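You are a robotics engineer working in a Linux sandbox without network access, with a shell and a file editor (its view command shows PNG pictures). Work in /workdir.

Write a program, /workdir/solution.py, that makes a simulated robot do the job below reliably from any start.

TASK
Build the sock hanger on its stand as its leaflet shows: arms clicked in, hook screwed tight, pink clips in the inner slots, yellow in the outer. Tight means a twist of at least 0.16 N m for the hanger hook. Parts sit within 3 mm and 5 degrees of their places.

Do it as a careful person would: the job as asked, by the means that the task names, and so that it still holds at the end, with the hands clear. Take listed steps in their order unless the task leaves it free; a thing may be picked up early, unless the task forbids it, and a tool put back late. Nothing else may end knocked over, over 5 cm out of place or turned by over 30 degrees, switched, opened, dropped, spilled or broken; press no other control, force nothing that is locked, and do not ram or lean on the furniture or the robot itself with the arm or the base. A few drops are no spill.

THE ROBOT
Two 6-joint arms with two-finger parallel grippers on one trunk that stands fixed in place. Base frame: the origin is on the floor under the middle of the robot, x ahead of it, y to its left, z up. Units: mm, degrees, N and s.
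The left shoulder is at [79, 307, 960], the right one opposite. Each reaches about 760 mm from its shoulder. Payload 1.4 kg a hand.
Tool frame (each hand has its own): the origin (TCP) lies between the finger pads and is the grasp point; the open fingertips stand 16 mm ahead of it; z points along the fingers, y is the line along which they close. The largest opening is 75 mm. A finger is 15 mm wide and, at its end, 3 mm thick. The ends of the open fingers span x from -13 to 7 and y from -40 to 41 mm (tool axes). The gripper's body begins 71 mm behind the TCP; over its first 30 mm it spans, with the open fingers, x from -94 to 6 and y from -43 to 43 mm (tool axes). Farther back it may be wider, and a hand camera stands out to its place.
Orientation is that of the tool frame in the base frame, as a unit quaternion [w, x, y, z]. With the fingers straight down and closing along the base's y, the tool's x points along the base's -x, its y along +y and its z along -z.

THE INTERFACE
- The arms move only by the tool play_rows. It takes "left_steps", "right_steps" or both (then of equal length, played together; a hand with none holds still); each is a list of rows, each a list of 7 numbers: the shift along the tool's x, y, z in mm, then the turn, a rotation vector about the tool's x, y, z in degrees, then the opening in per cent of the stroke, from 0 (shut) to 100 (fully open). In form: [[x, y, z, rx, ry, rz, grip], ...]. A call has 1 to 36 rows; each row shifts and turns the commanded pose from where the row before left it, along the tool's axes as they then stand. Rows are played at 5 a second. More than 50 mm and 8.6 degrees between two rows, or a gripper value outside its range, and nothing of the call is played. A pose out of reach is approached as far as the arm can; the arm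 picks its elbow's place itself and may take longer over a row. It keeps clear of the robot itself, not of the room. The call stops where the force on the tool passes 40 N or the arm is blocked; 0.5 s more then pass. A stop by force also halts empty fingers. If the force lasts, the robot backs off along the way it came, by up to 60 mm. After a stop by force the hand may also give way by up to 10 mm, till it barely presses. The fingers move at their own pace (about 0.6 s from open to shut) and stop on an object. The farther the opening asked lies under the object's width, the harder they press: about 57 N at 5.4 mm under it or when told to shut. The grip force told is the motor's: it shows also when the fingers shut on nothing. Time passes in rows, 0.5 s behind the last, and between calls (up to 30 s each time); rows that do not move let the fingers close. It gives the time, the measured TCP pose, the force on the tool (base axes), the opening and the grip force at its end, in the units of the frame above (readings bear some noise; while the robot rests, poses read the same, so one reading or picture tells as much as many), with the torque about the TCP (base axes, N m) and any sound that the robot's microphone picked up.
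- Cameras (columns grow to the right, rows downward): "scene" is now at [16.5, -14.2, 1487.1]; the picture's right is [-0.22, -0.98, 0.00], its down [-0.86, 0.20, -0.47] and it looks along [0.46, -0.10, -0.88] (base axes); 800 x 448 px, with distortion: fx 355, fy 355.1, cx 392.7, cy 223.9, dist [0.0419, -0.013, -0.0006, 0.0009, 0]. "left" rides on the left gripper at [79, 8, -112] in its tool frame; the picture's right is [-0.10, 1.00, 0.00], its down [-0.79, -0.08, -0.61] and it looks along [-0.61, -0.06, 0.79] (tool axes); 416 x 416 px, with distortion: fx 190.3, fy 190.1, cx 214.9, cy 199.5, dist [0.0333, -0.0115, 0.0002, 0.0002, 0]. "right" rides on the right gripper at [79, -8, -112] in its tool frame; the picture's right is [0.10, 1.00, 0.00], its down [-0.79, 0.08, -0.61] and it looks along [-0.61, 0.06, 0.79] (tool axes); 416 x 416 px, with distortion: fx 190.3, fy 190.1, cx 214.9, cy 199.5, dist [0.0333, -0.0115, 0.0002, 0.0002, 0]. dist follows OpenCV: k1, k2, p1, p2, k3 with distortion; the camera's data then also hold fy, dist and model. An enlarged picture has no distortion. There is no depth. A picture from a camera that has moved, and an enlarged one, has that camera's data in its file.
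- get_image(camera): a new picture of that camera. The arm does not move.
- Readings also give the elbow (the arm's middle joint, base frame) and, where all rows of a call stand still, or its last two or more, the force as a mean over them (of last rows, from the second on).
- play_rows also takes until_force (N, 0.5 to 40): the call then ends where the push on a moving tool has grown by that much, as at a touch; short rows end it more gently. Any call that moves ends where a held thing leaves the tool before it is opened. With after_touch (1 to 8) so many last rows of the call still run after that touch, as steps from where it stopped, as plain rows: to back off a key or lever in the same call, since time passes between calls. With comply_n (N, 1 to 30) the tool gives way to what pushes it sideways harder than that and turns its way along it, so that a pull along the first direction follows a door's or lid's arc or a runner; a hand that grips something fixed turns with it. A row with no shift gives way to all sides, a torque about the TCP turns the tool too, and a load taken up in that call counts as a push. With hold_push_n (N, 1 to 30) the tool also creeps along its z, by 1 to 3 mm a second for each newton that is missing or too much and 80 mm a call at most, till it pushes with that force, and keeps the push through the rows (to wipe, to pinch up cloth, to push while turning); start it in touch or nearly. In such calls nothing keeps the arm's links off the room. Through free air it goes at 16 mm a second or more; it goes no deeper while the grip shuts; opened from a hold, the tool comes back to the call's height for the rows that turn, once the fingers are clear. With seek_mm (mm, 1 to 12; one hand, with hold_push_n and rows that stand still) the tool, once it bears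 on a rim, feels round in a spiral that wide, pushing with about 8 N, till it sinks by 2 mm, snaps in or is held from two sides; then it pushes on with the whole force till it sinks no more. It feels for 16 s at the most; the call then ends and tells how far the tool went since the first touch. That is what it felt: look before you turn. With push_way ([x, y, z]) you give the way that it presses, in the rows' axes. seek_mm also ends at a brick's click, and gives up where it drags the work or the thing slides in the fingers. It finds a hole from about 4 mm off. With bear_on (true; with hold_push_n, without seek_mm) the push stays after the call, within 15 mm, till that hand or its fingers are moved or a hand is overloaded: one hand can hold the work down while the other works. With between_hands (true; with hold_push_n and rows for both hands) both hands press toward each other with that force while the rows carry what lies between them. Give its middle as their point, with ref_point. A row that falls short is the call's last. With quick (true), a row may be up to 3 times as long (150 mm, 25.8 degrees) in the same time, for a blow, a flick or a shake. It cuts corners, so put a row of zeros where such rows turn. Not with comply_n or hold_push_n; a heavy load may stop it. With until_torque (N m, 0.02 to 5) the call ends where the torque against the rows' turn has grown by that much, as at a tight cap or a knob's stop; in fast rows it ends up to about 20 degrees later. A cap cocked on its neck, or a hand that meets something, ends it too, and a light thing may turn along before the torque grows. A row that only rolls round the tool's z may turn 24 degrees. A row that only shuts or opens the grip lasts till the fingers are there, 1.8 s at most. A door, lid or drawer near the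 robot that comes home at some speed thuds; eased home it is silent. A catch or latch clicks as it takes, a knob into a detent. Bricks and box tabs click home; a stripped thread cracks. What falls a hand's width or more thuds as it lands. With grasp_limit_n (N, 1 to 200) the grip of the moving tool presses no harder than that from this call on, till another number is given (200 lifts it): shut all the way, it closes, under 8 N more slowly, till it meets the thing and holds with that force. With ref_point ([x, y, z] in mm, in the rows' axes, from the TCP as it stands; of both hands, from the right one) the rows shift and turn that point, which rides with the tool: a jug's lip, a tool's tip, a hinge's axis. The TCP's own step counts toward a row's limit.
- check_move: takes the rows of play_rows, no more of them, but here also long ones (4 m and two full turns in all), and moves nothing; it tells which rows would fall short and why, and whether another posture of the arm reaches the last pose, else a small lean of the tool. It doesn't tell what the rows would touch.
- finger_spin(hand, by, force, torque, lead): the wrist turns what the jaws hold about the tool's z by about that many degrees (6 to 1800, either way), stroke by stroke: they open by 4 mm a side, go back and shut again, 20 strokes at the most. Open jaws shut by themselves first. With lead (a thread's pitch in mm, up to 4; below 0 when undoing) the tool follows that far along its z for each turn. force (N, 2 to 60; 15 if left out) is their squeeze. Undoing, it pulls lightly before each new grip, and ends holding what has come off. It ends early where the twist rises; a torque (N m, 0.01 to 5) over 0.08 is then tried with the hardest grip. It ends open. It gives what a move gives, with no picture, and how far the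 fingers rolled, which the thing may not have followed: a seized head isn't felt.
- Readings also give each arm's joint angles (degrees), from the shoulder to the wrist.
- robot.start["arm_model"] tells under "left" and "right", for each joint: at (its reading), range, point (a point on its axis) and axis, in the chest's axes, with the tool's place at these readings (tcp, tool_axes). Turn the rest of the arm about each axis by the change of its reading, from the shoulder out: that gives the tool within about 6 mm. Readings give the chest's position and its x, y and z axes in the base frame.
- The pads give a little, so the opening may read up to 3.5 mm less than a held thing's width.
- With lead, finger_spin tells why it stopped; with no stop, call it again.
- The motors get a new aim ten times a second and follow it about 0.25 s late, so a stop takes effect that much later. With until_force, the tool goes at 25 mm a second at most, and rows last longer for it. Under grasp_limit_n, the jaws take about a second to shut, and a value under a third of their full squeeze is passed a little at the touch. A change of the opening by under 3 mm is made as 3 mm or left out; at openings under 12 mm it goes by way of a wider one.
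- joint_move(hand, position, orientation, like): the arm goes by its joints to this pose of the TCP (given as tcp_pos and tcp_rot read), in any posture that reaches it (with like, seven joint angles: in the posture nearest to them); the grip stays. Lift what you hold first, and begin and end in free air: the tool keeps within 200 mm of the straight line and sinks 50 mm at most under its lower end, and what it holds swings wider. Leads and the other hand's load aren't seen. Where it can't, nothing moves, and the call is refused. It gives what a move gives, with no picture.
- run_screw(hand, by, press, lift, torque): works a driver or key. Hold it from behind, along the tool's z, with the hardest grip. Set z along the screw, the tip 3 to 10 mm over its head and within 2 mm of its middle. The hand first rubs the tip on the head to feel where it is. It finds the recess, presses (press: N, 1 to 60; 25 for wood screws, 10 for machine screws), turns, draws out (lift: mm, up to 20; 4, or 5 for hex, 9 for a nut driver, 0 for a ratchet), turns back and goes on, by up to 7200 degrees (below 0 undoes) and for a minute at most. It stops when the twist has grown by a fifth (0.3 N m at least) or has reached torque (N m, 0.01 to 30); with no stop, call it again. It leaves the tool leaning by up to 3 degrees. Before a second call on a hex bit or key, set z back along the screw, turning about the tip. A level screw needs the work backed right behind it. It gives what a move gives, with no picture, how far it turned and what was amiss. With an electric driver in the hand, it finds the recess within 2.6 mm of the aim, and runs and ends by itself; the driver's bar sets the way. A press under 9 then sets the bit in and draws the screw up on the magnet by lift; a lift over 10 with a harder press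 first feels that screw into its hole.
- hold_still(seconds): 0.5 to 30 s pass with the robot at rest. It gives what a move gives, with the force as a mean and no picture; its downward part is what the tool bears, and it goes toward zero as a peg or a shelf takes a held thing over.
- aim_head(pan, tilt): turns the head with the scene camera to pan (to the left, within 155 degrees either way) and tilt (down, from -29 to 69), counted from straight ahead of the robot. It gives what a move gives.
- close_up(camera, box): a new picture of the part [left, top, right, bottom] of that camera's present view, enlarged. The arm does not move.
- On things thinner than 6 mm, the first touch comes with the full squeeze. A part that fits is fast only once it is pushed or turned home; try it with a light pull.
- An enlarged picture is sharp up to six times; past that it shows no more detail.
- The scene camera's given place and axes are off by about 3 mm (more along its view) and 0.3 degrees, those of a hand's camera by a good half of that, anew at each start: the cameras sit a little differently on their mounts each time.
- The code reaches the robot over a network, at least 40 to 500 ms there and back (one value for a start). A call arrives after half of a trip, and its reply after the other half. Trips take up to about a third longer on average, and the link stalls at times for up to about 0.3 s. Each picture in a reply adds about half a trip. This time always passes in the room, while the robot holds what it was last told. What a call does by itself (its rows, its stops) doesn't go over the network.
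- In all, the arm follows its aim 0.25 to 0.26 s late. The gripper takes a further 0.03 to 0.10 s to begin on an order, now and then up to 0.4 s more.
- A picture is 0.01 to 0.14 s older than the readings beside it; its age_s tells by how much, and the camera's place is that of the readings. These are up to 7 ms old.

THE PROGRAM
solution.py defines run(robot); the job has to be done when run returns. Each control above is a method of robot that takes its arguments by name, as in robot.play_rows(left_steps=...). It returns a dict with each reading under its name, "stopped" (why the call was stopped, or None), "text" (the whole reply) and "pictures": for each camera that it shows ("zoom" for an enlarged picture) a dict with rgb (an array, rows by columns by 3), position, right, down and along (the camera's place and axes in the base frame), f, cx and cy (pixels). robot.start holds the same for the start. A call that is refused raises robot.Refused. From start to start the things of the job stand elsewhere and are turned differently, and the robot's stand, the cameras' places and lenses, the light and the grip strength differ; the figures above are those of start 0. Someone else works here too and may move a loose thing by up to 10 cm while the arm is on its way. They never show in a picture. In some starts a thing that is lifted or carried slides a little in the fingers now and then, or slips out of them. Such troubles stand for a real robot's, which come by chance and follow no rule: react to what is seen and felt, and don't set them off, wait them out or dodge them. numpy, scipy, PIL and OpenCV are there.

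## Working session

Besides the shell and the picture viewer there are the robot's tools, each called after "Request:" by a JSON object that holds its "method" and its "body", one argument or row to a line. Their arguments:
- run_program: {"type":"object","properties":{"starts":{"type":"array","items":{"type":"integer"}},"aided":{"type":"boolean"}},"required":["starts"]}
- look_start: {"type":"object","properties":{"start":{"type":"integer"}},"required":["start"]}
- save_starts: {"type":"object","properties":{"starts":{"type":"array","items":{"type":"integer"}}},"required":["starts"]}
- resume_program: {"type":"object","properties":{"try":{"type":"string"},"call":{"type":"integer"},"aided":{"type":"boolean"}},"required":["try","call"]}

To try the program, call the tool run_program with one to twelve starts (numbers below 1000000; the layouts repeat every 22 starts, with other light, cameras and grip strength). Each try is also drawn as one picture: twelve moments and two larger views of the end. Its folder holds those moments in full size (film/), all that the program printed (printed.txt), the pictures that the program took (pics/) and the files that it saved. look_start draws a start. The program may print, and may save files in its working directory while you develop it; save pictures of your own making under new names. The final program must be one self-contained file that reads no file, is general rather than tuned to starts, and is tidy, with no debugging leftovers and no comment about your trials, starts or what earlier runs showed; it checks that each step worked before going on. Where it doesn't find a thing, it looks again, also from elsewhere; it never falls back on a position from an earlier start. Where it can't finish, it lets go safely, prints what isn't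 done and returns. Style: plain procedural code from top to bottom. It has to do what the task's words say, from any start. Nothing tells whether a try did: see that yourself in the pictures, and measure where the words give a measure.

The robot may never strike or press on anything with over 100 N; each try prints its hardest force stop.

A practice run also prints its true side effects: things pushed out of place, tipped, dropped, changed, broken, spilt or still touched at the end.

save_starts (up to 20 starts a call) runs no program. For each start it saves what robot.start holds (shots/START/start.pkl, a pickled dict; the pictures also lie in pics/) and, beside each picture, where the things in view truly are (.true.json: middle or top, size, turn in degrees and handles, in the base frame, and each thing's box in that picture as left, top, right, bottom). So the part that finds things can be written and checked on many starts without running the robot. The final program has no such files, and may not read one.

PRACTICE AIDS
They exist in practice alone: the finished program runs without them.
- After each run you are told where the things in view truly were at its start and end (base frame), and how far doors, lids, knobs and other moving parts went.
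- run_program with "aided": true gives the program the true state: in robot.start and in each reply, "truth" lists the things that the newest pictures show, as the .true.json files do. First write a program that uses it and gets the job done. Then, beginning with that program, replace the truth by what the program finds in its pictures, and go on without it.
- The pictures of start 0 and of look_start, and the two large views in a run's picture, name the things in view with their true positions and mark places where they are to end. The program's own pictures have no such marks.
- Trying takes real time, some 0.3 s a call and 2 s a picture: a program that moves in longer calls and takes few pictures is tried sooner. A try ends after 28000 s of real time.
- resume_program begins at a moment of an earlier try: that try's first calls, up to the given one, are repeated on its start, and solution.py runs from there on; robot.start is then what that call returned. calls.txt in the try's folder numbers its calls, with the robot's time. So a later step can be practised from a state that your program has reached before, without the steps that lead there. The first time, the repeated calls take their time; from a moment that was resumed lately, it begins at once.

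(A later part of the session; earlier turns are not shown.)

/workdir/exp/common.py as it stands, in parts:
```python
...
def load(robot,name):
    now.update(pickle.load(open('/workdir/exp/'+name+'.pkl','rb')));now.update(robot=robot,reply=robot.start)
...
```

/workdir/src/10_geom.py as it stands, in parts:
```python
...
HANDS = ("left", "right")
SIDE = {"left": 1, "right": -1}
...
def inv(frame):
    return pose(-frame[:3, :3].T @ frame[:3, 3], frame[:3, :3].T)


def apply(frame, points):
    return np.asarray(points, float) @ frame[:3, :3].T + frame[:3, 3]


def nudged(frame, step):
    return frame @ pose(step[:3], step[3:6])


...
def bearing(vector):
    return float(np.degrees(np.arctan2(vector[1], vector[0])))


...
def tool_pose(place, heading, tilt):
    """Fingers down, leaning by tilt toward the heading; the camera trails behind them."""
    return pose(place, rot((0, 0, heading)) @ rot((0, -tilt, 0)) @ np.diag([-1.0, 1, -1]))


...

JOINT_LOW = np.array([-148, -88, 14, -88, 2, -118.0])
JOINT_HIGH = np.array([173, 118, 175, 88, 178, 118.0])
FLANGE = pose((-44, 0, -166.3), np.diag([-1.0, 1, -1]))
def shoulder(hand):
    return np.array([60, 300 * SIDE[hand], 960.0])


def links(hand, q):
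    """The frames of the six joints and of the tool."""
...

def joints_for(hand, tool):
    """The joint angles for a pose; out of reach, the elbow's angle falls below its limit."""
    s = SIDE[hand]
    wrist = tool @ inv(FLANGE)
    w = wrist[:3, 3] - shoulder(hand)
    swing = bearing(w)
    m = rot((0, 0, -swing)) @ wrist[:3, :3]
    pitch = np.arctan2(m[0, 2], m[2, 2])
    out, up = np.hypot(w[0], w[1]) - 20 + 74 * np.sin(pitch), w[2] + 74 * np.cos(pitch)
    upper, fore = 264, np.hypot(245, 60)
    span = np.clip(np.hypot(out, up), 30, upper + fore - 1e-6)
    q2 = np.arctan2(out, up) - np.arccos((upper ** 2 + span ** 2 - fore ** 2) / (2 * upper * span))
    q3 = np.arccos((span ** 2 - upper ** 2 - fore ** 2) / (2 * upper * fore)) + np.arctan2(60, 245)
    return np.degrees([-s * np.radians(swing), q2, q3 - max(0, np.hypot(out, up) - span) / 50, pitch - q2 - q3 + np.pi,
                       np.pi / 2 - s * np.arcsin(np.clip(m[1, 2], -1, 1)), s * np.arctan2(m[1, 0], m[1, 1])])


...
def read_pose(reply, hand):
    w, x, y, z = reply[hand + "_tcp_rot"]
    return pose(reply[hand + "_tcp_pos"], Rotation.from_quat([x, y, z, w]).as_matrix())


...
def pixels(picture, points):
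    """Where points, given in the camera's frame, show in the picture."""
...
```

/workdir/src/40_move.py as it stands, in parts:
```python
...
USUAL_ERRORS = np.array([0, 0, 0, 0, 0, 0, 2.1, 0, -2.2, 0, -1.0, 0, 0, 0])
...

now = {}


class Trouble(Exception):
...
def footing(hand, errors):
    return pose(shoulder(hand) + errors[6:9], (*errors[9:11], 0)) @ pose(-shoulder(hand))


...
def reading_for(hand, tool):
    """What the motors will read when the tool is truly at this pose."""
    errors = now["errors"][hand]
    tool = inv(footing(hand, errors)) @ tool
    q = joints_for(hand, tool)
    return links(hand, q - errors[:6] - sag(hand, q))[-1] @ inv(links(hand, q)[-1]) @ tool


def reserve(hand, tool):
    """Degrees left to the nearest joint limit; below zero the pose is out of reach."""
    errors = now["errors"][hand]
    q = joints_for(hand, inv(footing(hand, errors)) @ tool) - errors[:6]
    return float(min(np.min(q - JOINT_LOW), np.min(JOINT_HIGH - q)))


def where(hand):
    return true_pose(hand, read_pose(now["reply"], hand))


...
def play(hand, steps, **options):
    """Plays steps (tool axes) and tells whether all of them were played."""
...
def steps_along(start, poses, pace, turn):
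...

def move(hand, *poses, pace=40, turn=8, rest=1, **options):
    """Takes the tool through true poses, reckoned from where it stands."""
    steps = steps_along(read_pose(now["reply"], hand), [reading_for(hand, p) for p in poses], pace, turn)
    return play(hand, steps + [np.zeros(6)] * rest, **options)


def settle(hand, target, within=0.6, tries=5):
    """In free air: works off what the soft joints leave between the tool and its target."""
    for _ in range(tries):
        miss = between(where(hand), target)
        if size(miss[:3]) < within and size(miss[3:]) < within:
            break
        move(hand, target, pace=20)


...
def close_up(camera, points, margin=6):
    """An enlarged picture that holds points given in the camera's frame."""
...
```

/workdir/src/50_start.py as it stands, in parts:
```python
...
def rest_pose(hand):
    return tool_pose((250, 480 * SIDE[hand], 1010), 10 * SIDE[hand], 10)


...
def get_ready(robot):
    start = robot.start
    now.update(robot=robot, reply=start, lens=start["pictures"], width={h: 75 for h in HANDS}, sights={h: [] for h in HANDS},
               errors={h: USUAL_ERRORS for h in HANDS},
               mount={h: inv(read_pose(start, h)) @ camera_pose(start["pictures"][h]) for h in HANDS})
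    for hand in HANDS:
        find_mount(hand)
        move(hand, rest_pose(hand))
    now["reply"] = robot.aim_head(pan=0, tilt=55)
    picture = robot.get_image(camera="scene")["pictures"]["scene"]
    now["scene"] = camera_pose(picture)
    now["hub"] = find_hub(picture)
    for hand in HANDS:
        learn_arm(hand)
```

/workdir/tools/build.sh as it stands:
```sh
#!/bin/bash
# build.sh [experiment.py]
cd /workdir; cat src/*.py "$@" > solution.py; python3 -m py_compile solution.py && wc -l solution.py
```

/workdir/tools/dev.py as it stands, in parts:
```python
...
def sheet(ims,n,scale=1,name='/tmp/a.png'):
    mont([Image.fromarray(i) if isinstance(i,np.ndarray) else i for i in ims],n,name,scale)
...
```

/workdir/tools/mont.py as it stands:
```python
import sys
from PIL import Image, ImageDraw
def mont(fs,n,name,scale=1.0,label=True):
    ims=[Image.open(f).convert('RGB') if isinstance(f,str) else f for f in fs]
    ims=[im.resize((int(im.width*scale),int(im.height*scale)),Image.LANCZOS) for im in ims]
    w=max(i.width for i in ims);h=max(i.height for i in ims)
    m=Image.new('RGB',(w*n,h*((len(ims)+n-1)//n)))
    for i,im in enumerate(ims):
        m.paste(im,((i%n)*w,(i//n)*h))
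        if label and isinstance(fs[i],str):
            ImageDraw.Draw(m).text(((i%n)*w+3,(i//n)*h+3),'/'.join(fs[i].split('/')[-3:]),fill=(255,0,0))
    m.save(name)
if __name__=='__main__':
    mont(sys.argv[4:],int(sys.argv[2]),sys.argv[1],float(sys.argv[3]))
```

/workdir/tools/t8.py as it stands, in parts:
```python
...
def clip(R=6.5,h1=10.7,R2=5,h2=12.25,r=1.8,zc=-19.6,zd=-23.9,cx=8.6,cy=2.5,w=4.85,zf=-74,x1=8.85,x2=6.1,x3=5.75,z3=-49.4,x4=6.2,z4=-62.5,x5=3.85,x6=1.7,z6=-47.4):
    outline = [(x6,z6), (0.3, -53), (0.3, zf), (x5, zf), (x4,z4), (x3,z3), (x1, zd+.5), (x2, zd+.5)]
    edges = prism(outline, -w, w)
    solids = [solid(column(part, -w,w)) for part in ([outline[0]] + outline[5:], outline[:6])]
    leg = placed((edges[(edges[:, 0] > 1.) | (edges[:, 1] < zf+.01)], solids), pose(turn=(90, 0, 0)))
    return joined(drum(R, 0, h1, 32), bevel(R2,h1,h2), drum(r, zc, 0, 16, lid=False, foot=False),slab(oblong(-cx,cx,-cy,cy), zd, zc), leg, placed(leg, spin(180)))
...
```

```bash
cd /workdir; python3 - <<'E'
import re
s=open('src/10_geom.py').read()
a=s.index('def joints_for');b=s.index('def sag')
s=s[:a]+'''def joints_for(hand, tool, longest=None):
    """The joint angles for one pose or many. Out of reach, the elbow's angle falls below its limit;
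    with longest, the wrist is drawn in to that distance from the shoulder instead."""
    s = SIDE[hand]
    wrist = tool @ inv(FLANGE)
    x, y, z = np.moveaxis(wrist[..., :3, 3] - shoulder(hand), -1, 0)
    swing = np.arctan2(y, x)
    ahead = wrist[..., 0, :3] * np.cos(swing)[..., None] + wrist[..., 1, :3] * np.sin(swing)[..., None]
    aside = wrist[..., 1, :3] * np.cos(swing)[..., None] - wrist[..., 0, :3] * np.sin(swing)[..., None]
    pitch = np.arctan2(ahead[..., 2], wrist[..., 2, 2])
    out, up = np.hypot(x, y) - 20 + 74 * np.sin(pitch), z + 74 * np.cos(pitch)
    upper, fore = 264, np.hypot(245, 60)
    span = np.clip(np.hypot(out, up), 30, longest or upper + fore - 1e-6)
    short = 0 if longest else np.maximum(0, np.hypot(out, up) - span) / 50
    q2 = np.arctan2(out, up) - np.arccos((upper ** 2 + span ** 2 - fore ** 2) / (2 * upper * span))
    q3 = np.arccos((span ** 2 - upper ** 2 - fore ** 2) / (2 * upper * fore)) + np.arctan2(60, 245)
    return np.degrees(np.stack([-s * swing, q2, q3 - short, pitch - q2 - q3 + np.pi,
                                np.pi / 2 - s * np.arcsin(np.clip(aside[..., 2], -1, 1)),
                                s * np.arctan2(aside[..., 0], aside[..., 1])], -1))


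'''+s[b:]
s=s.replace("JOINT_LOW = np.array([-148, -88, 14, -88, 2, -118.0])","JOINT_LOW = np.array([-148, -88, 28, -88, 2, -118.0])")
open('src/10_geom.py','w').write(s)
s=open('src/40_move.py').read()
a=s.index('def reserve');b=s.index('def where')
s=s[:a]+'''def reserve(hand, tool):
    """Degrees left to the nearest joint limit, for one pose or many; below zero it is out of reach."""
    errors = now["errors"][hand]
    q = joints_for(hand, inv(footing(hand, errors)) @ tool) - errors[:6]
    return np.minimum(q - JOINT_LOW, JOINT_HIGH - q).min(-1)


'''+s[b:]
a=s.index('def move');b=s.index('def settle')
s=s[:a]+'''def move(hand, *poses, pace=40, turn=8, rest=1, **options):
    """Takes the tool through true poses. The command leads each joint by its friction's dead band."""
    aims = [read_pose(now["reply"], hand)] + [reading_for(hand, p) for p in poses]
    q = joints_for(hand, np.array(aims))
    lead = np.clip(3 * (q[-1] - q[-2]), -DEAD_BAND, DEAD_BAND)
    start, aims[-1] = links(hand, q[0] + now["slack"][hand])[-1], links(hand, q[-1] + lead)[-1]
    done = play(hand, steps_along(start, aims[1:], pace, turn) + [np.zeros(6)] * rest, **options)
    lag = q[-1] - joints_for(hand, read_pose(now["reply"], hand))
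    now["slack"][hand] = (lead + 0.5 * lag * (abs(lag).max() < 2.5)) * done
    return done


'''+s[b:]
s=s.replace("\nnow = {}\n","DEAD_BAND = np.array([0.05, 0.22, 0.1, 0.2, 0.23, 0.25])\n\nnow = {}\n")
open('src/40_move.py','w').write(s)
s=open('src/50_start.py').read()
s=s.replace("errors={h: USUAL_ERRORS for h in HANDS},","errors={h: USUAL_ERRORS for h in HANDS}, slack={h: np.zeros(6) for h in HANDS},")
open('src/50_start.py','w').write(s)
open('src/60_survey.py','w').write('''

# ---------------------------------------------------------------- finding the things on the table

def panorama():
    """One sharp picture of the table, put together from nine enlarged ones."""
    lens = now["lens"]["scene"]
    whole = dict(f=4 * lens["f"], cx=1120.0, cy=460.0, rgb=np.zeros((1240, 2240, 3), np.uint8))
    for u, v in itertools.product((-192, 0, 192), (-64, 40, 144)):
        u, v = int(u + lens["cx"]), int(v + lens["cy"])
        tile = now["robot"].close_up(camera="scene", box=[u - 100, v - 56, u + 100, v + 56])["pictures"]["zoom"]
        k = whole["f"] / tile["f"]
        fit_in = np.array([[k, 0, whole["cx"] - k * tile["cx"]], [0, k, whole["cy"] - k * tile["cy"]]])
        cv2.warpAffine(tile["rgb"], fit_in, (2240, 1240), whole["rgb"], borderMode=cv2.BORDER_TRANSPARENT)
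    return whole
''')
E
cat > exp/s1.py <<'E'
def run(robot):
    t=time.time();get_ready(robot);print('ready',round(time.time()-t),now['reply']['clock'],[len(v) for v in now['sights'].values()])
    t=time.time();P=panorama();print('pano',round(time.time()-t,1))
    pickle.dump(dict({k:v for k,v in now.items() if k!='robot'},pano=P),open('state.pkl','wb'))
    rng=np.random.default_rng(0);E=[]
    for h,T in(('left',tool_pose((500,100,930),-30,25)),('right',tool_pose((600,-40,940),40,50))):
        move(h,T)
        for i in range(8):
            s=rng.choice([1.5,4,10]);N=nudged(T,np.r_[rng.normal(size=3)*s,rng.normal(size=3)*s*.15])
            move(h,N,pace=12);E.append(where(h)[:3,3]-N[:3,3])
        move(h,rest_pose(h))
    print('rms',np.sqrt(np.mean(np.square(E),0)))
E
tools/build.sh exp/common.py exp/s1.py
```

```text
745 solution.py
```

Request:
{"method": "run_program", "body": {
  "starts": [0,1,2,3,4,5,6,7,8,9,10]
}}

```text
start 0: the program ran to its end; ended at 89 s after 70 calls; force stops 0; side effects: none; picture: runs/025_start0/film.png
truly, at the start (base frame, mm): hanger arm middle [307.0, 125.0, 738.0], turned -85.0 degrees; pink hanger clip middle [352.0, -205.0, 769.0], turned -112.0 degrees; yellow hanger clip middle [336.0, -246.0, 769.0], turned -112.0 degrees; hanger arm middle [355.0, 129.0, 738.0], turned -85.0 degrees; pink hanger clip middle [377.0, -262.0, 769.0], turned -112.0 degrees; yellow hanger clip middle [393.0, -221.0, 769.0], turned -112.0 degrees; hanger arm middle [402.0, 134.0, 738.0], turned -85.0 degrees; pink hanger clip middle [434.0, -237.0, 769.0], turned -112.0 degrees; yellow hanger clip middle [418.0, -278.0, 769.0], turned -112.0 degrees; hanger arm middle [450.0, 138.0, 738.0], turned -85.0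 degrees; pink hanger clip middle [459.0, -294.0, 769.0], turned -112.0 degrees; yellow hanger clip middle [475.0, -253.0, 769.0], turned -112.0 degrees; hanger arm middle [498.0, 143.0, 738.0], turned -85.0 degrees; pink hanger clip middle [516.0, -270.0, 769.0], turned -112.0 degrees; yellow hanger clip middle [500.0, -311.0, 769.0], turned -112.0 degrees; hanger arm middle [546.0, 147.0, 738.0], turned -85.0 degrees
truly, at the end (base frame, mm): hanger arm middle [307.0, 125.0, 738.0], turned -85.0 degrees; pink hanger clip middle [352.0, -205.0, 769.0], turned -112.0 degrees; yellow hanger clip middle [336.0, -246.0, 769.0], turned -112.0 degrees; hanger arm middle [355.0, 129.0, 738.0], turned -85.0 degrees; pink hanger clip middle [377.0, -262.0, 769.0], turned -112.0 degrees; yellow hanger clip middle [393.0, -221.0, 769.0], turned -112.0 degrees; hanger arm middle [402.0, 134.0, 738.0], turned -85.0 degrees; pink hanger clip middle [434.0, -237.0, 769.0], turned -112.0 degrees; yellow hanger clip middle [418.0, -278.0, 769.0], turned -112.0 degrees; hanger arm middle [450.0, 138.0, 738.0], turned -85.0 degrees; pink hanger clip middle [459.0, -294.0, 769.0], turned -112.0 degrees; yellow hanger clip middle [475.0, -253.0, 769.0], turned -112.0 degrees; hanger arm middle [498.0, 143.0, 738.0], turned -85.0 degrees; pink hanger clip middle [516.0, -270.0, 769.0], turned -112.0 degrees; yellow hanger clip middle [500.0, -311.0, 769.0], turned -112.0 degrees; hanger arm middle [546.0, 147.0, 738.0], turned -85.0 degrees
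ready 35 55.4 [8, 8]
pano 10.2
rms [0.92 0.4  0.75]

start 1: the program ran to its end; ended at 88 s after 70 calls; force stops 0; side effects: none; picture: runs/025_start1/film.png
truly, at the start (base frame, mm): hanger arm middle [321.0, 73.0, 738.0], turned -43.0 degrees; pink hanger clip middle [418.0, -100.0, 769.0], turned -75.0 degrees; yellow hanger clip middle [429.0, -142.0, 769.0], turned -75.0 degrees; hanger arm middle [228.0, 293.0, 726.0], turned 33.0 degrees; pink hanger clip middle [472.0, -131.0, 769.0], turned -75.0 degrees; yellow hanger clip middle [460.0, -88.0, 769.0], turned -75.0 degrees; hanger arm middle [386.0, 144.0, 738.0], turned -43.0 degrees; pink hanger clip middle [503.0, -77.0, 769.0], turned -75.0 degrees; yellow hanger clip middle [514.0, -119.0, 769.0], turned -75.0 degrees; hanger arm middle [418.0, 179.0, 738.0], turned -43.0 degrees; pink hanger clip middle [557.0, -108.0, 769.0], turned -75.0 degrees; yellow hanger clip middle [545.0, -65.0, 769.0], turned -75.0 degrees; hanger arm middle [451.0, 214.0, 738.0], turned -43.0 degrees; pink hanger clip middle [588.0, -54.0, 769.0], turned -75.0 degrees; yellow hanger clip middle [599.0, -96.0, 769.0], turned -75.0 degrees; hanger arm middle [484.0, 249.0, 738.0], turned -43.0 degrees
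truly, at the end (base frame, mm): hanger arm middle [321.0, 73.0, 738.0], turned -43.0 degrees; pink hanger clip middle [418.0, -100.0, 769.0], turned -75.0 degrees; yellow hanger clip middle [429.0, -142.0, 769.0], turned -75.0 degrees; hanger arm middle [228.0, 293.0, 726.0], turned 33.0 degrees; pink hanger clip middle [472.0, -131.0, 769.0], turned -75.0 degrees; yellow hanger clip middle [460.0, -88.0, 769.0], turned -75.0 degrees; hanger arm middle [386.0, 144.0, 738.0], turned -43.0 degrees; pink hanger clip middle [503.0, -77.0, 769.0], turned -75.0 degrees; yellow hanger clip middle [514.0, -119.0, 769.0], turned -75.0 degrees; hanger arm middle [418.0, 179.0, 738.0], turned -43.0 degrees; pink hanger clip middle [557.0, -108.0, 769.0], turned -75.0 degrees; yellow hanger clip middle [545.0, -65.0, 769.0], turned -75.0 degrees; hanger arm middle [451.0, 214.0, 738.0], turned -43.0 degrees; pink hanger clip middle [588.0, -54.0, 769.0], turned -75.0 degrees; yellow hanger clip middle [599.0, -96.0, 769.0], turned -75.0 degrees; hanger arm middle [484.0, 249.0, 738.0], turned -43.0 degrees
ready 37 55.2 [8, 8]
pano 9.5
rms [0.77 0.88 0.93]

start 2: the program ran to its end; ended at 102 s after 70 calls; force stops 0; side effects: none; picture: runs/025_start2/film.png
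truly, at the start (base frame, mm): hanger arm middle [368.0, -17.0, 738.0], turned -59.0 degrees; pink hanger clip middle [344.0, -191.0, 769.0], turned -97.0 degrees; yellow hanger clip middle [339.0, -235.0, 769.0], turned -97.0 degrees; hanger arm middle [409.0, 8.0, 738.0], turned -59.0 degrees; pink hanger clip middle [383.0, -240.0, 769.0], turned -97.0 degrees; yellow hanger clip middle [388.0, -196.0, 769.0], turned -97.0 degrees; hanger arm middle [450.0, 32.0, 738.0], turned -59.0 degrees; pink hanger clip middle [432.0, -202.0, 769.0], turned -97.0 degrees; yellow hanger clip middle [426.0, -246.0, 769.0], turned -97.0 degrees; hanger arm middle [491.0, 57.0, 738.0], turned -59.0 degrees; pink hanger clip middle [470.0, -251.0, 769.0], turned -97.0 degrees; yellow hanger clip middle [475.0, -207.0, 769.0], turned -97.0 degrees; hanger arm middle [532.0, 82.0, 738.0], turned -59.0 degrees; pink hanger clip middle [519.0, -213.0, 769.0], turned -97.0 degrees; yellow hanger clip middle [514.0, -256.0, 769.0], turned -97.0 degrees; hanger arm middle [574.0, 107.0, 738.0], turned -59.0 degrees
truly, at the end (base frame, mm): hanger arm middle [368.0, -17.0, 738.0], turned -59.0 degrees; pink hanger clip middle [344.0, -191.0, 769.0], turned -97.0 degrees; yellow hanger clip middle [339.0, -235.0, 769.0], turned -97.0 degrees; hanger arm middle [409.0, 8.0, 738.0], turned -59.0 degrees; pink hanger clip middle [383.0, -240.0, 769.0], turned -97.0 degrees; yellow hanger clip middle [388.0, -196.0, 769.0], turned -97.0 degrees; hanger arm middle [450.0, 32.0, 738.0], turned -59.0 degrees; pink hanger clip middle [432.0, -202.0, 769.0], turned -97.0 degrees; yellow hanger clip middle [426.0, -246.0, 769.0], turned -97.0 degrees; hanger arm middle [491.0, 57.0, 738.0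], turned -59.0 degrees; pink hanger clip middle [470.0, -251.0, 769.0], turned -97.0 degrees; yellow hanger clip middle [475.0, -207.0, 769.0], turned -97.0 degrees; hanger arm middle [532.0, 82.0, 738.0], turned -59.0 degrees; pink hanger clip middle [519.0, -213.0, 769.0], turned -97.0 degrees; yellow hanger clip middle [514.0, -256.0, 769.0], turned -97.0 degrees; hanger arm middle [574.0, 107.0, 738.0], turned -59.0 degrees
ready 35 62.9 [8, 8]
pano 13.4
rms [0.66 0.51 0.62]

start 3: the program ran to its end; ended at 101 s after 70 calls; force stops 0; side effects: none; picture: runs/025_start3/film.png
truly, at the start (base frame, mm): hanger arm middle [320.0, 313.0, 738.0], turned -117.0 degrees; pink hanger clip middle [308.0, -247.0, 769.0], turned -79.0 degrees; yellow hanger clip middle [316.0, -291.0, 769.0], turned -79.0 degrees; hanger arm middle [363.0, 291.0, 738.0], turned -117.0 degrees; pink hanger clip middle [360.0, -282.0, 769.0], turned -79.0 degrees; yellow hanger clip middle [352.0, -239.0, 769.0], turned -79.0 degrees; hanger arm middle [405.0, 269.0, 738.0], turned -117.0 degrees; pink hanger clip middle [395.0, -231.0, 769.0], turned -79.0 degrees; yellow hanger clip middle [403.0, -274.0, 769.0], turned -79.0 degrees; hanger arm middle [470.0, -55.0, 726.0], turned 122.0 degrees; pink hanger clip middle [446.0, -266.0, 769.0], turned -79.0 degrees; yellow hanger clip middle [438.0, -223.0, 769.0], turned -79.0 degrees; hanger arm middle [491.0, 225.0, 738.0], turned -117.0 degrees; pink hanger clip middle [481.0, -215.0, 769.0], turned -79.0 degrees; yellow hanger clip middle [489.0, -258.0, 769.0], turned -79.0 degrees; hanger arm middle [533.0, 203.0, 738.0], turned -117.0 degrees
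truly, at the end (base frame, mm): hanger arm middle [320.0, 313.0, 738.0], turned -117.0 degrees; pink hanger clip middle [308.0, -247.0, 769.0], turned -79.0 degrees; yellow hanger clip middle [316.0, -291.0, 769.0], turned -79.0 degrees; hanger arm middle [363.0, 291.0, 738.0], turned -117.0 degrees; pink hanger clip middle [360.0, -282.0, 769.0], turned -79.0 degrees; yellow hanger clip middle [352.0, -239.0, 769.0], turned -79.0 degrees; hanger arm middle [405.0, 269.0, 738.0], turned -117.0 degrees; pink hanger clip middle [395.0, -231.0, 769.0], turned -79.0 degrees; yellow hanger clip middle [403.0, -274.0, 769.0], turned -79.0 degrees; hanger arm middle [470.0, -55.0, 726.0], turned 122.0 degrees; pink hanger clip middle [446.0, -266.0, 769.0], turned -79.0 degrees; yellow hanger clip middle [438.0, -223.0, 769.0], turned -79.0 degrees; hanger arm middle [491.0, 225.0, 738.0], turned -117.0 degrees; pink hanger clip middle [481.0, -215.0, 769.0], turned -79.0 degrees; yellow hanger clip middle [489.0, -258.0, 769.0], turned -79.0 degrees; hanger arm middle [533.0, 203.0, 738.0], turned -117.0 degrees
ready 35 62.8 [8, 8]
pano 9.7
rms [1.01 0.68 0.72]

start 4: the program ran to its end; ended at 117 s after 70 calls; force stops 0; side effects: none; picture: runs/025_start4/film.png
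truly, at the start (base frame, mm): hanger arm middle [309.0, 266.0, 738.0], turned -102.0 degrees; pink hanger clip middle [278.0, -187.0, 769.0], turned -89.0 degrees; yellow hanger clip middle [279.0, -231.0, 769.0], turned -89.0 degrees; hanger arm middle [356.0, 256.0, 738.0], turned -102.0 degrees; pink hanger clip middle [323.0, -230.0, 769.0], turned -89.0 degrees; yellow hanger clip middle [322.0, -186.0, 769.0], turned -89.0 degrees; hanger arm middle [403.0, 246.0, 738.0], turned -102.0 degrees; pink hanger clip middle [366.0, -185.0, 769.0], turned -89.0 degrees; yellow hanger clip middle [367.0, -229.0, 769.0], turned -89.0 degrees; hanger arm middle [450.0, 236.0, 738.0], turned -102.0 degrees; pink hanger clip middle [411.0, -228.0, 769.0], turned -89.0 degrees; yellow hanger clip middle [410.0, -184.0, 769.0], turned -89.0 degrees; hanger arm middle [497.0, 226.0, 738.0], turned -102.0 degrees; pink hanger clip middle [454.0, -183.0, 769.0], turned -89.0 degrees; yellow hanger clip middle [455.0, -227.0, 769.0], turned -89.0 degrees; hanger arm middle [544.0, 216.0, 738.0], turned -102.0 degrees
truly, at the end (base frame, mm): hanger arm middle [309.0, 266.0, 738.0], turned -102.0 degrees; pink hanger clip middle [278.0, -187.0, 769.0], turned -89.0 degrees; yellow hanger clip middle [279.0, -231.0, 769.0], turned -89.0 degrees; hanger arm middle [356.0, 256.0, 738.0], turned -102.0 degrees; pink hanger clip middle [323.0, -230.0, 769.0], turned -89.0 degrees; yellow hanger clip middle [322.0, -186.0, 769.0], turned -89.0 degrees; hanger arm middle [403.0, 246.0, 738.0], turned -102.0 degrees; pink hanger clip middle [366.0, -185.0, 769.0], turned -89.0 degrees; yellow hanger clip middle [367.0, -229.0, 769.0], turned -89.0 degrees; hanger arm middle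 [450.0, 236.0, 738.0], turned -102.0 degrees; pink hanger clip middle [411.0, -228.0, 769.0], turned -89.0 degrees; yellow hanger clip middle [410.0, -184.0, 769.0], turned -89.0 degrees; hanger arm middle [497.0, 226.0, 738.0], turned -102.0 degrees; pink hanger clip middle [454.0, -183.0, 769.0], turned -89.0 degrees; yellow hanger clip middle [455.0, -227.0, 769.0], turned -89.0 degrees; hanger arm middle [544.0, 216.0, 738.0], turned -102.0 degrees
ready 41 72.1 [8, 8]
pano 9.4
rms [0.93 0.67 0.89]

start 5: the program ran to its end; ended at 118 s after 70 calls; force stops 0; side effects: none; picture: runs/025_start5/film.png
truly, at the start (base frame, mm): hanger arm middle [381.0, 169.0, 738.0], turned -81.0 degrees; pink hanger clip middle [411.0, -183.0, 769.0], turned -101.0 degrees; yellow hanger clip middle [403.0, -226.0, 769.0], turned -101.0 degrees; hanger arm middle [461.0, 17.0, 726.0], turned -165.0 degrees; pink hanger clip middle [446.0, -235.0, 769.0], turned -101.0 degrees; yellow hanger clip middle [454.0, -191.0, 769.0], turned -101.0 degrees; hanger arm middle [444.0, 319.0, 726.0], turned 166.0 degrees; pink hanger clip middle [497.0, -200.0, 769.0], turned -101.0 degrees; yellow hanger clip middle [489.0, -243.0, 769.0], turned -101.0 degrees; hanger arm middle [524.0, 191.0, 738.0], turned -81.0 degrees; pink hanger clip middle [532.0, -251.0, 769.0], turned -101.0 degrees; yellow hanger clip middle [541.0, -208.0, 769.0], turned -101.0 degrees; hanger arm middle [571.0, 199.0, 738.0], turned -81.0 degrees; pink hanger clip middle [584.0, -217.0, 769.0], turned -101.0 degrees; yellow hanger clip middle [575.0, -260.0, 769.0], turned -101.0 degrees; hanger arm middle [619.0, 206.0, 738.0], turned -81.0 degrees
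truly, at the end (base frame, mm): hanger arm middle [381.0, 169.0, 738.0], turned -81.0 degrees; pink hanger clip middle [411.0, -183.0, 769.0], turned -101.0 degrees; yellow hanger clip middle [403.0, -226.0, 769.0], turned -101.0 degrees; hanger arm middle [461.0, 17.0, 726.0], turned -165.0 degrees; pink hanger clip middle [446.0, -235.0, 769.0], turned -101.0 degrees; yellow hanger clip middle [454.0, -191.0, 769.0], turned -101.0 degrees; hanger arm middle [444.0, 319.0, 726.0], turned 166.0 degrees; pink hanger clip middle [497.0, -200.0, 769.0], turned -101.0 degrees; yellow hanger clip middle [489.0, -243.0, 769.0], turned -101.0 degrees; hanger arm middle [524.0, 191.0, 738.0], turned -81.0 degrees; pink hanger clip middle [532.0, -251.0, 769.0], turned -101.0 degrees; yellow hanger clip middle [541.0, -208.0, 769.0], turned -101.0 degrees; hanger arm middle [571.0, 199.0, 738.0], turned -81.0 degrees; pink hanger clip middle [584.0, -217.0, 769.0], turned -101.0 degrees; yellow hanger clip middle [575.0, -260.0, 769.0], turned -101.0 degrees; hanger arm middle [619.0, 206.0, 738.0], turned -81.0 degrees
ready 39 73.3 [8, 8]
pano 12.6
rms [1.09 0.9  0.93]

start 6: the program ran to its end; ended at 96 s after 70 calls; force stops 0; side effects: none; picture: runs/025_start6/film.png
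truly, at the start (base frame, mm): hanger arm middle [256.0, 144.0, 738.0], turned -107.0 degrees; pink hanger clip middle [345.0, -268.0, 769.0], turned -99.0 degrees; yellow hanger clip middle [339.0, -312.0, 769.0], turned -99.0 degrees; hanger arm middle [302.0, 130.0, 738.0], turned -107.0 degrees; pink hanger clip middle [382.0, -318.0, 769.0], turned -99.0 degrees; yellow hanger clip middle [389.0, -275.0, 769.0], turned -99.0 degrees; hanger arm middle [426.0, 278.0, 726.0], turned 170.0 degrees; pink hanger clip middle [432.0, -282.0, 769.0], turned -99.0 degrees; yellow hanger clip middle [426.0, -325.0, 769.0], turned -99.0 degrees; hanger arm middle [393.0, 102.0, 738.0], turned -107.0 degrees; pink hanger clip middle [469.0, -332.0, 769.0], turned -99.0 degrees; yellow hanger clip middle [476.0, -288.0, 769.0], turned -99.0 degrees; hanger arm middle [439.0, 88.0, 738.0], turned -107.0 degrees; pink hanger clip middle [519.0, -295.0, 769.0], turned -99.0 degrees; yellow hanger clip middle [512.0, -339.0, 769.0], turned -99.0 degrees; hanger arm middle [485.0, 73.0, 738.0], turned -107.0 degrees
truly, at the end (base frame, mm): hanger arm middle [256.0, 144.0, 738.0], turned -107.0 degrees; pink hanger clip middle [345.0, -268.0, 769.0], turned -99.0 degrees; yellow hanger clip middle [339.0, -312.0, 769.0], turned -99.0 degrees; hanger arm middle [302.0, 130.0, 738.0], turned -107.0 degrees; pink hanger clip middle [382.0, -318.0, 769.0], turned -99.0 degrees; yellow hanger clip middle [389.0, -275.0, 769.0], turned -99.0 degrees; hanger arm middle [426.0, 278.0, 726.0], turned 170.0 degrees; pink hanger clip middle [432.0, -282.0, 769.0], turned -99.0 degrees; yellow hanger clip middle [426.0, -325.0, 769.0], turned -99.0 degrees; hanger arm middle [393.0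, 102.0, 738.0], turned -107.0 degrees; pink hanger clip middle [469.0, -332.0, 769.0], turned -99.0 degrees; yellow hanger clip middle [476.0, -288.0, 769.0], turned -99.0 degrees; hanger arm middle [439.0, 88.0, 738.0], turned -107.0 degrees; pink hanger clip middle [519.0, -295.0, 769.0], turned -99.0 degrees; yellow hanger clip middle [512.0, -339.0, 769.0], turned -99.0 degrees; hanger arm middle [485.0, 73.0, 738.0], turned -107.0 degrees
ready 36 60.0 [8, 8]
pano 10.5
rms [0.84 0.83 0.77]

start 7: the program ran to its end; ended at 94 s after 70 calls; force stops 0; side effects: none; picture: runs/025_start7/film.png
truly, at the start (base frame, mm): hanger arm middle [244.0, 93.0, 738.0], turned -41.0 degrees; pink hanger clip middle [424.0, -115.0, 769.0], turned -68.0 degrees; yellow hanger clip middle [441.0, -156.0, 769.0], turned -68.0 degrees; hanger arm middle [275.0, 129.0, 738.0], turned -41.0 degrees; pink hanger clip middle [482.0, -139.0, 769.0], turned -68.0 degrees; yellow hanger clip middle [465.0, -99.0, 769.0], turned -68.0 degrees; hanger arm middle [307.0, 165.0, 738.0], turned -41.0 degrees; pink hanger clip middle [506.0, -82.0, 769.0], turned -68.0 degrees; yellow hanger clip middle [522.0, -123.0, 769.0], turned -68.0 degrees; hanger arm middle [338.0, 201.0, 738.0], turned -41.0 degrees; pink hanger clip middle [563.0, -106.0, 769.0], turned -68.0 degrees; yellow hanger clip middle [546.0, -65.0, 769.0], turned -68.0 degrees; hanger arm middle [370.0, 237.0, 738.0], turned -41.0 degrees; pink hanger clip middle [587.0, -48.0, 769.0], turned -68.0 degrees; yellow hanger clip middle [604.0, -89.0, 769.0], turned -68.0 degrees; hanger arm middle [402.0, 273.0, 738.0], turned -41.0 degrees
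truly, at the end (base frame, mm): hanger arm middle [244.0, 93.0, 738.0], turned -41.0 degrees; pink hanger clip middle [424.0, -115.0, 769.0], turned -68.0 degrees; yellow hanger clip middle [441.0, -156.0, 769.0], turned -68.0 degrees; hanger arm middle [275.0, 129.0, 738.0], turned -41.0 degrees; pink hanger clip middle [482.0, -139.0, 769.0], turned -68.0 degrees; yellow hanger clip middle [465.0, -99.0, 769.0], turned -68.0 degrees; hanger arm middle [307.0, 165.0, 738.0], turned -41.0 degrees; pink hanger clip middle [506.0, -82.0, 769.0], turned -68.0 degrees; yellow hanger clip middle [522.0, -123.0, 769.0], turned -68.0 degrees; hanger arm middle [338.0, 201.0, 738.0], turned -41.0 degrees; pink hanger clip middle [563.0, -106.0, 769.0], turned -68.0 degrees; yellow hanger clip middle [546.0, -65.0, 769.0], turned -68.0 degrees; hanger arm middle [370.0, 237.0, 738.0], turned -41.0 degrees; pink hanger clip middle [587.0, -48.0, 769.0], turned -68.0 degrees; yellow hanger clip middle [604.0, -89.0, 769.0], turned -68.0 degrees; hanger arm middle [402.0, 273.0, 738.0], turned -41.0 degrees
ready 34 58.5 [8, 8]
pano 9.1
rms [0.92 0.68 1.19]

start 8: the program ran to its end; ended at 99 s after 70 calls; force stops 0; side effects: none; picture: runs/025_start8/film.png
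truly, at the start (base frame, mm): hanger arm middle [251.0, 63.0, 738.0], turned -104.0 degrees; pink hanger clip middle [376.0, -195.0, 769.0], turned -103.0 degrees; yellow hanger clip middle [366.0, -238.0, 769.0], turned -103.0 degrees; hanger arm middle [297.0, 51.0, 738.0], turned -104.0 degrees; pink hanger clip middle [409.0, -248.0, 769.0], turned -103.0 degrees; yellow hanger clip middle [419.0, -205.0, 769.0], turned -103.0 degrees; hanger arm middle [344.0, 39.0, 738.0], turned -104.0 degrees; pink hanger clip middle [461.0, -216.0, 769.0], turned -103.0 degrees; yellow hanger clip middle [451.0, -258.0, 769.0], turned -103.0 degrees; hanger arm middle [390.0, 27.0, 738.0], turned -104.0 degrees; pink hanger clip middle [494.0, -268.0, 769.0], turned -103.0 degrees; yellow hanger clip middle [504.0, -226.0, 769.0], turned -103.0 degrees; hanger arm middle [437.0, 15.0, 738.0], turned -104.0 degrees; pink hanger clip middle [547.0, -236.0, 769.0], turned -103.0 degrees; yellow hanger clip middle [537.0, -279.0, 769.0], turned -103.0 degrees; hanger arm middle [483.0, 3.0, 738.0], turned -104.0 degrees
truly, at the end (base frame, mm): hanger arm middle [251.0, 63.0, 738.0], turned -104.0 degrees; pink hanger clip middle [376.0, -195.0, 769.0], turned -103.0 degrees; yellow hanger clip middle [366.0, -238.0, 769.0], turned -103.0 degrees; hanger arm middle [297.0, 51.0, 738.0], turned -104.0 degrees; pink hanger clip middle [409.0, -248.0, 769.0], turned -103.0 degrees; yellow hanger clip middle [419.0, -205.0, 769.0], turned -103.0 degrees; hanger arm middle [344.0, 39.0, 738.0], turned -104.0 degrees; pink hanger clip middle [461.0, -216.0, 769.0], turned -103.0 degrees; yellow hanger clip middle [451.0, -258.0, 769.0], turned -103.0 degrees; hanger arm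 middle [390.0, 27.0, 738.0], turned -104.0 degrees; pink hanger clip middle [494.0, -268.0, 769.0], turned -103.0 degrees; yellow hanger clip middle [504.0, -226.0, 769.0], turned -103.0 degrees; hanger arm middle [437.0, 15.0, 738.0], turned -104.0 degrees; pink hanger clip middle [547.0, -236.0, 769.0], turned -103.0 degrees; yellow hanger clip middle [537.0, -279.0, 769.0], turned -103.0 degrees; hanger arm middle [483.0, 3.0, 738.0], turned -104.0 degrees
ready 35 61.5 [8, 8]
pano 9.4
rms [0.69 0.72 0.75]

start 9: the program ran to its end; ended at 95 s after 70 calls; force stops 0; side effects: none; picture: runs/025_start9/film.png
truly, at the start (base frame, mm): hanger arm middle [294.0, 11.0, 738.0], turned -75.0 degrees; pink hanger clip middle [345.0, -304.0, 769.0], turned -68.0 degrees; yellow hanger clip middle [362.0, -344.0, 769.0], turned -68.0 degrees; hanger arm middle [341.0, 24.0, 738.0], turned -75.0 degrees; pink hanger clip middle [402.0, -328.0, 769.0], turned -68.0 degrees; yellow hanger clip middle [386.0, -287.0, 769.0], turned -68.0 degrees; hanger arm middle [387.0, 36.0, 738.0], turned -75.0 degrees; pink hanger clip middle [427.0, -271.0, 769.0], turned -68.0 degrees; yellow hanger clip middle [443.0, -312.0, 769.0], turned -68.0 degrees; hanger arm middle [433.0, 49.0, 738.0], turned -75.0 degrees; pink hanger clip middle [484.0, -295.0, 769.0], turned -68.0 degrees; yellow hanger clip middle [468.0, -254.0, 769.0], turned -68.0 degrees; hanger arm middle [480.0, 61.0, 738.0], turned -75.0 degrees; pink hanger clip middle [509.0, -238.0, 769.0], turned -68.0 degrees; yellow hanger clip middle [525.0, -279.0, 769.0], turned -68.0 degrees; hanger arm middle [526.0, 73.0, 738.0], turned -75.0 degrees
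truly, at the end (base frame, mm): hanger arm middle [294.0, 11.0, 738.0], turned -75.0 degrees; pink hanger clip middle [345.0, -304.0, 769.0], turned -68.0 degrees; yellow hanger clip middle [362.0, -344.0, 769.0], turned -68.0 degrees; hanger arm middle [341.0, 24.0, 738.0], turned -75.0 degrees; pink hanger clip middle [402.0, -328.0, 769.0], turned -68.0 degrees; yellow hanger clip middle [386.0, -287.0, 769.0], turned -68.0 degrees; hanger arm middle [387.0, 36.0, 738.0], turned -75.0 degrees; pink hanger clip middle [427.0, -271.0, 769.0], turned -68.0 degrees; yellow hanger clip middle [443.0, -312.0, 769.0], turned -68.0 degrees; hanger arm middle [433.0, 49.0, 738.0], turned -75.0 degrees; pink hanger clip middle [484.0, -295.0, 769.0], turned -68.0 degrees; yellow hanger clip middle [468.0, -254.0, 769.0], turned -68.0 degrees; hanger arm middle [480.0, 61.0, 738.0], turned -75.0 degrees; pink hanger clip middle [509.0, -238.0, 769.0], turned -68.0 degrees; yellow hanger clip middle [525.0, -279.0, 769.0], turned -68.0 degrees; hanger arm middle [526.0, 73.0, 738.0], turned -75.0 degrees
ready 34 59.4 [8, 8]
pano 9.2
rms [0.82 0.67 0.83]

start 10: the program ran to its end; ended at 97 s after 70 calls; force stops 0; side effects: none; picture: runs/025_start10/film.png
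truly, at the start (base frame, mm): hanger arm middle [447.0, 164.0, 738.0], turned -125.0 degrees; pink hanger clip middle [421.0, -89.0, 769.0], turned -160.0 degrees; yellow hanger clip middle [380.0, -105.0, 769.0], turned -160.0 degrees; hanger arm middle [486.0, 136.0, 738.0], turned -125.0 degrees; pink hanger clip middle [395.0, -146.0, 769.0], turned -160.0 degrees; yellow hanger clip middle [437.0, -131.0, 769.0], turned -160.0 degrees; hanger arm middle [526.0, 109.0, 738.0], turned -125.0 degrees; pink hanger clip middle [452.0, -172.0, 769.0], turned -160.0 degrees; yellow hanger clip middle [411.0, -187.0, 769.0], turned -160.0 degrees; hanger arm middle [565.0, 82.0, 738.0], turned -125.0 degrees; pink hanger clip middle [426.0, -228.0, 769.0], turned -160.0 degrees; yellow hanger clip middle [467.0, -213.0, 769.0], turned -160.0 degrees; hanger arm middle [605.0, 55.0, 738.0], turned -125.0 degrees; pink hanger clip middle [483.0, -254.0, 769.0], turned -160.0 degrees; yellow hanger clip middle [441.0, -270.0, 769.0], turned -160.0 degrees; hanger arm middle [644.0, 27.0, 738.0], turned -125.0 degrees
truly, at the end (base frame, mm): hanger arm middle [447.0, 164.0, 738.0], turned -125.0 degrees; pink hanger clip middle [421.0, -89.0, 769.0], turned -160.0 degrees; yellow hanger clip middle [380.0, -105.0, 769.0], turned -160.0 degrees; hanger arm middle [486.0, 136.0, 738.0], turned -125.0 degrees; pink hanger clip middle [395.0, -146.0, 769.0], turned -160.0 degrees; yellow hanger clip middle [437.0, -131.0, 769.0], turned -160.0 degrees; hanger arm middle [526.0, 109.0, 738.0], turned -125.0 degrees; pink hanger clip middle [452.0, -172.0, 769.0], turned -160.0 degrees; yellow hanger clip middle [411.0, -187.0, 769.0], turned -160.0 degrees; hanger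 arm middle [565.0, 82.0, 738.0], turned -125.0 degrees; pink hanger clip middle [426.0, -228.0, 769.0], turned -160.0 degrees; yellow hanger clip middle [467.0, -213.0, 769.0], turned -160.0 degrees; hanger arm middle [605.0, 55.0, 738.0], turned -125.0 degrees; pink hanger clip middle [483.0, -254.0, 769.0], turned -160.0 degrees; yellow hanger clip middle [441.0, -270.0, 769.0], turned -160.0 degrees; hanger arm middle [644.0, 27.0, 738.0], turned -125.0 degrees
ready 37 60.0 [8, 7]
pano 12.9
rms [1.53 0.95 1.01]
```

```bash
cd /workdir; cat >> tools/dev.py <<'E'
def state(s,run=None):
    f=sorted(glob.glob(f'/workdir/runs/{run or "*"}_start{s}/state.pkl'))[0 if run is None else -1]
    now.clear();now.update(pickle.load(open(f,'rb')));return now['pano']
E
cat > tools/p3.py <<'E'
exec(open('/workdir/tools/dev.py').read())
P=state(5);sheet([P['rgb']],1,.75)
ims=[]
for s in range(11):
    P=state(s);v=pixels(P,apply(inv(now['scene']),now['hub'][:3,3]))[0].astype(int)
    c=P['rgb'][v[1]-40:v[1]+40,v[0]-40:v[0]+40].reshape(-1,3);print(s,now['hub'][:2,3],bearing(now['hub'][:3,0]),np.percentile(c,80,axis=0))
E
python3 tools/p3.py
```

```text
0 [554.84 -68.99] 30.217600198384343 [221.  219.  213.2]
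1 [547.63  99.33] 15.103918301673215 [217. 221. 224.]
2 [605.35 -68.71] 29.971735620204857 [223. 212. 188.]
3 [555.92 -18.71] 29.784409728114227 [221. 209. 184.]
4 [508.03 -14.75] 29.95912273760574 [218. 216. 218.]
5 [606.32 -20.38] 29.780352142655126 [219. 219. 215.]
6 [514.08 -71.67] 29.6849898156231 [228. 239. 242.]
7 [545.3   92.13] 14.779230299371394 [185. 179. 159.]
8 [ 505.66 -125.12] 30.078648568082304 [239. 236. 230.]
9 [560.4  -73.17] 30.102534559814938 [236. 239. 235.]
10 [ 520.09 -121.03] 45.18953665072476 [225. 222. 219.]
```

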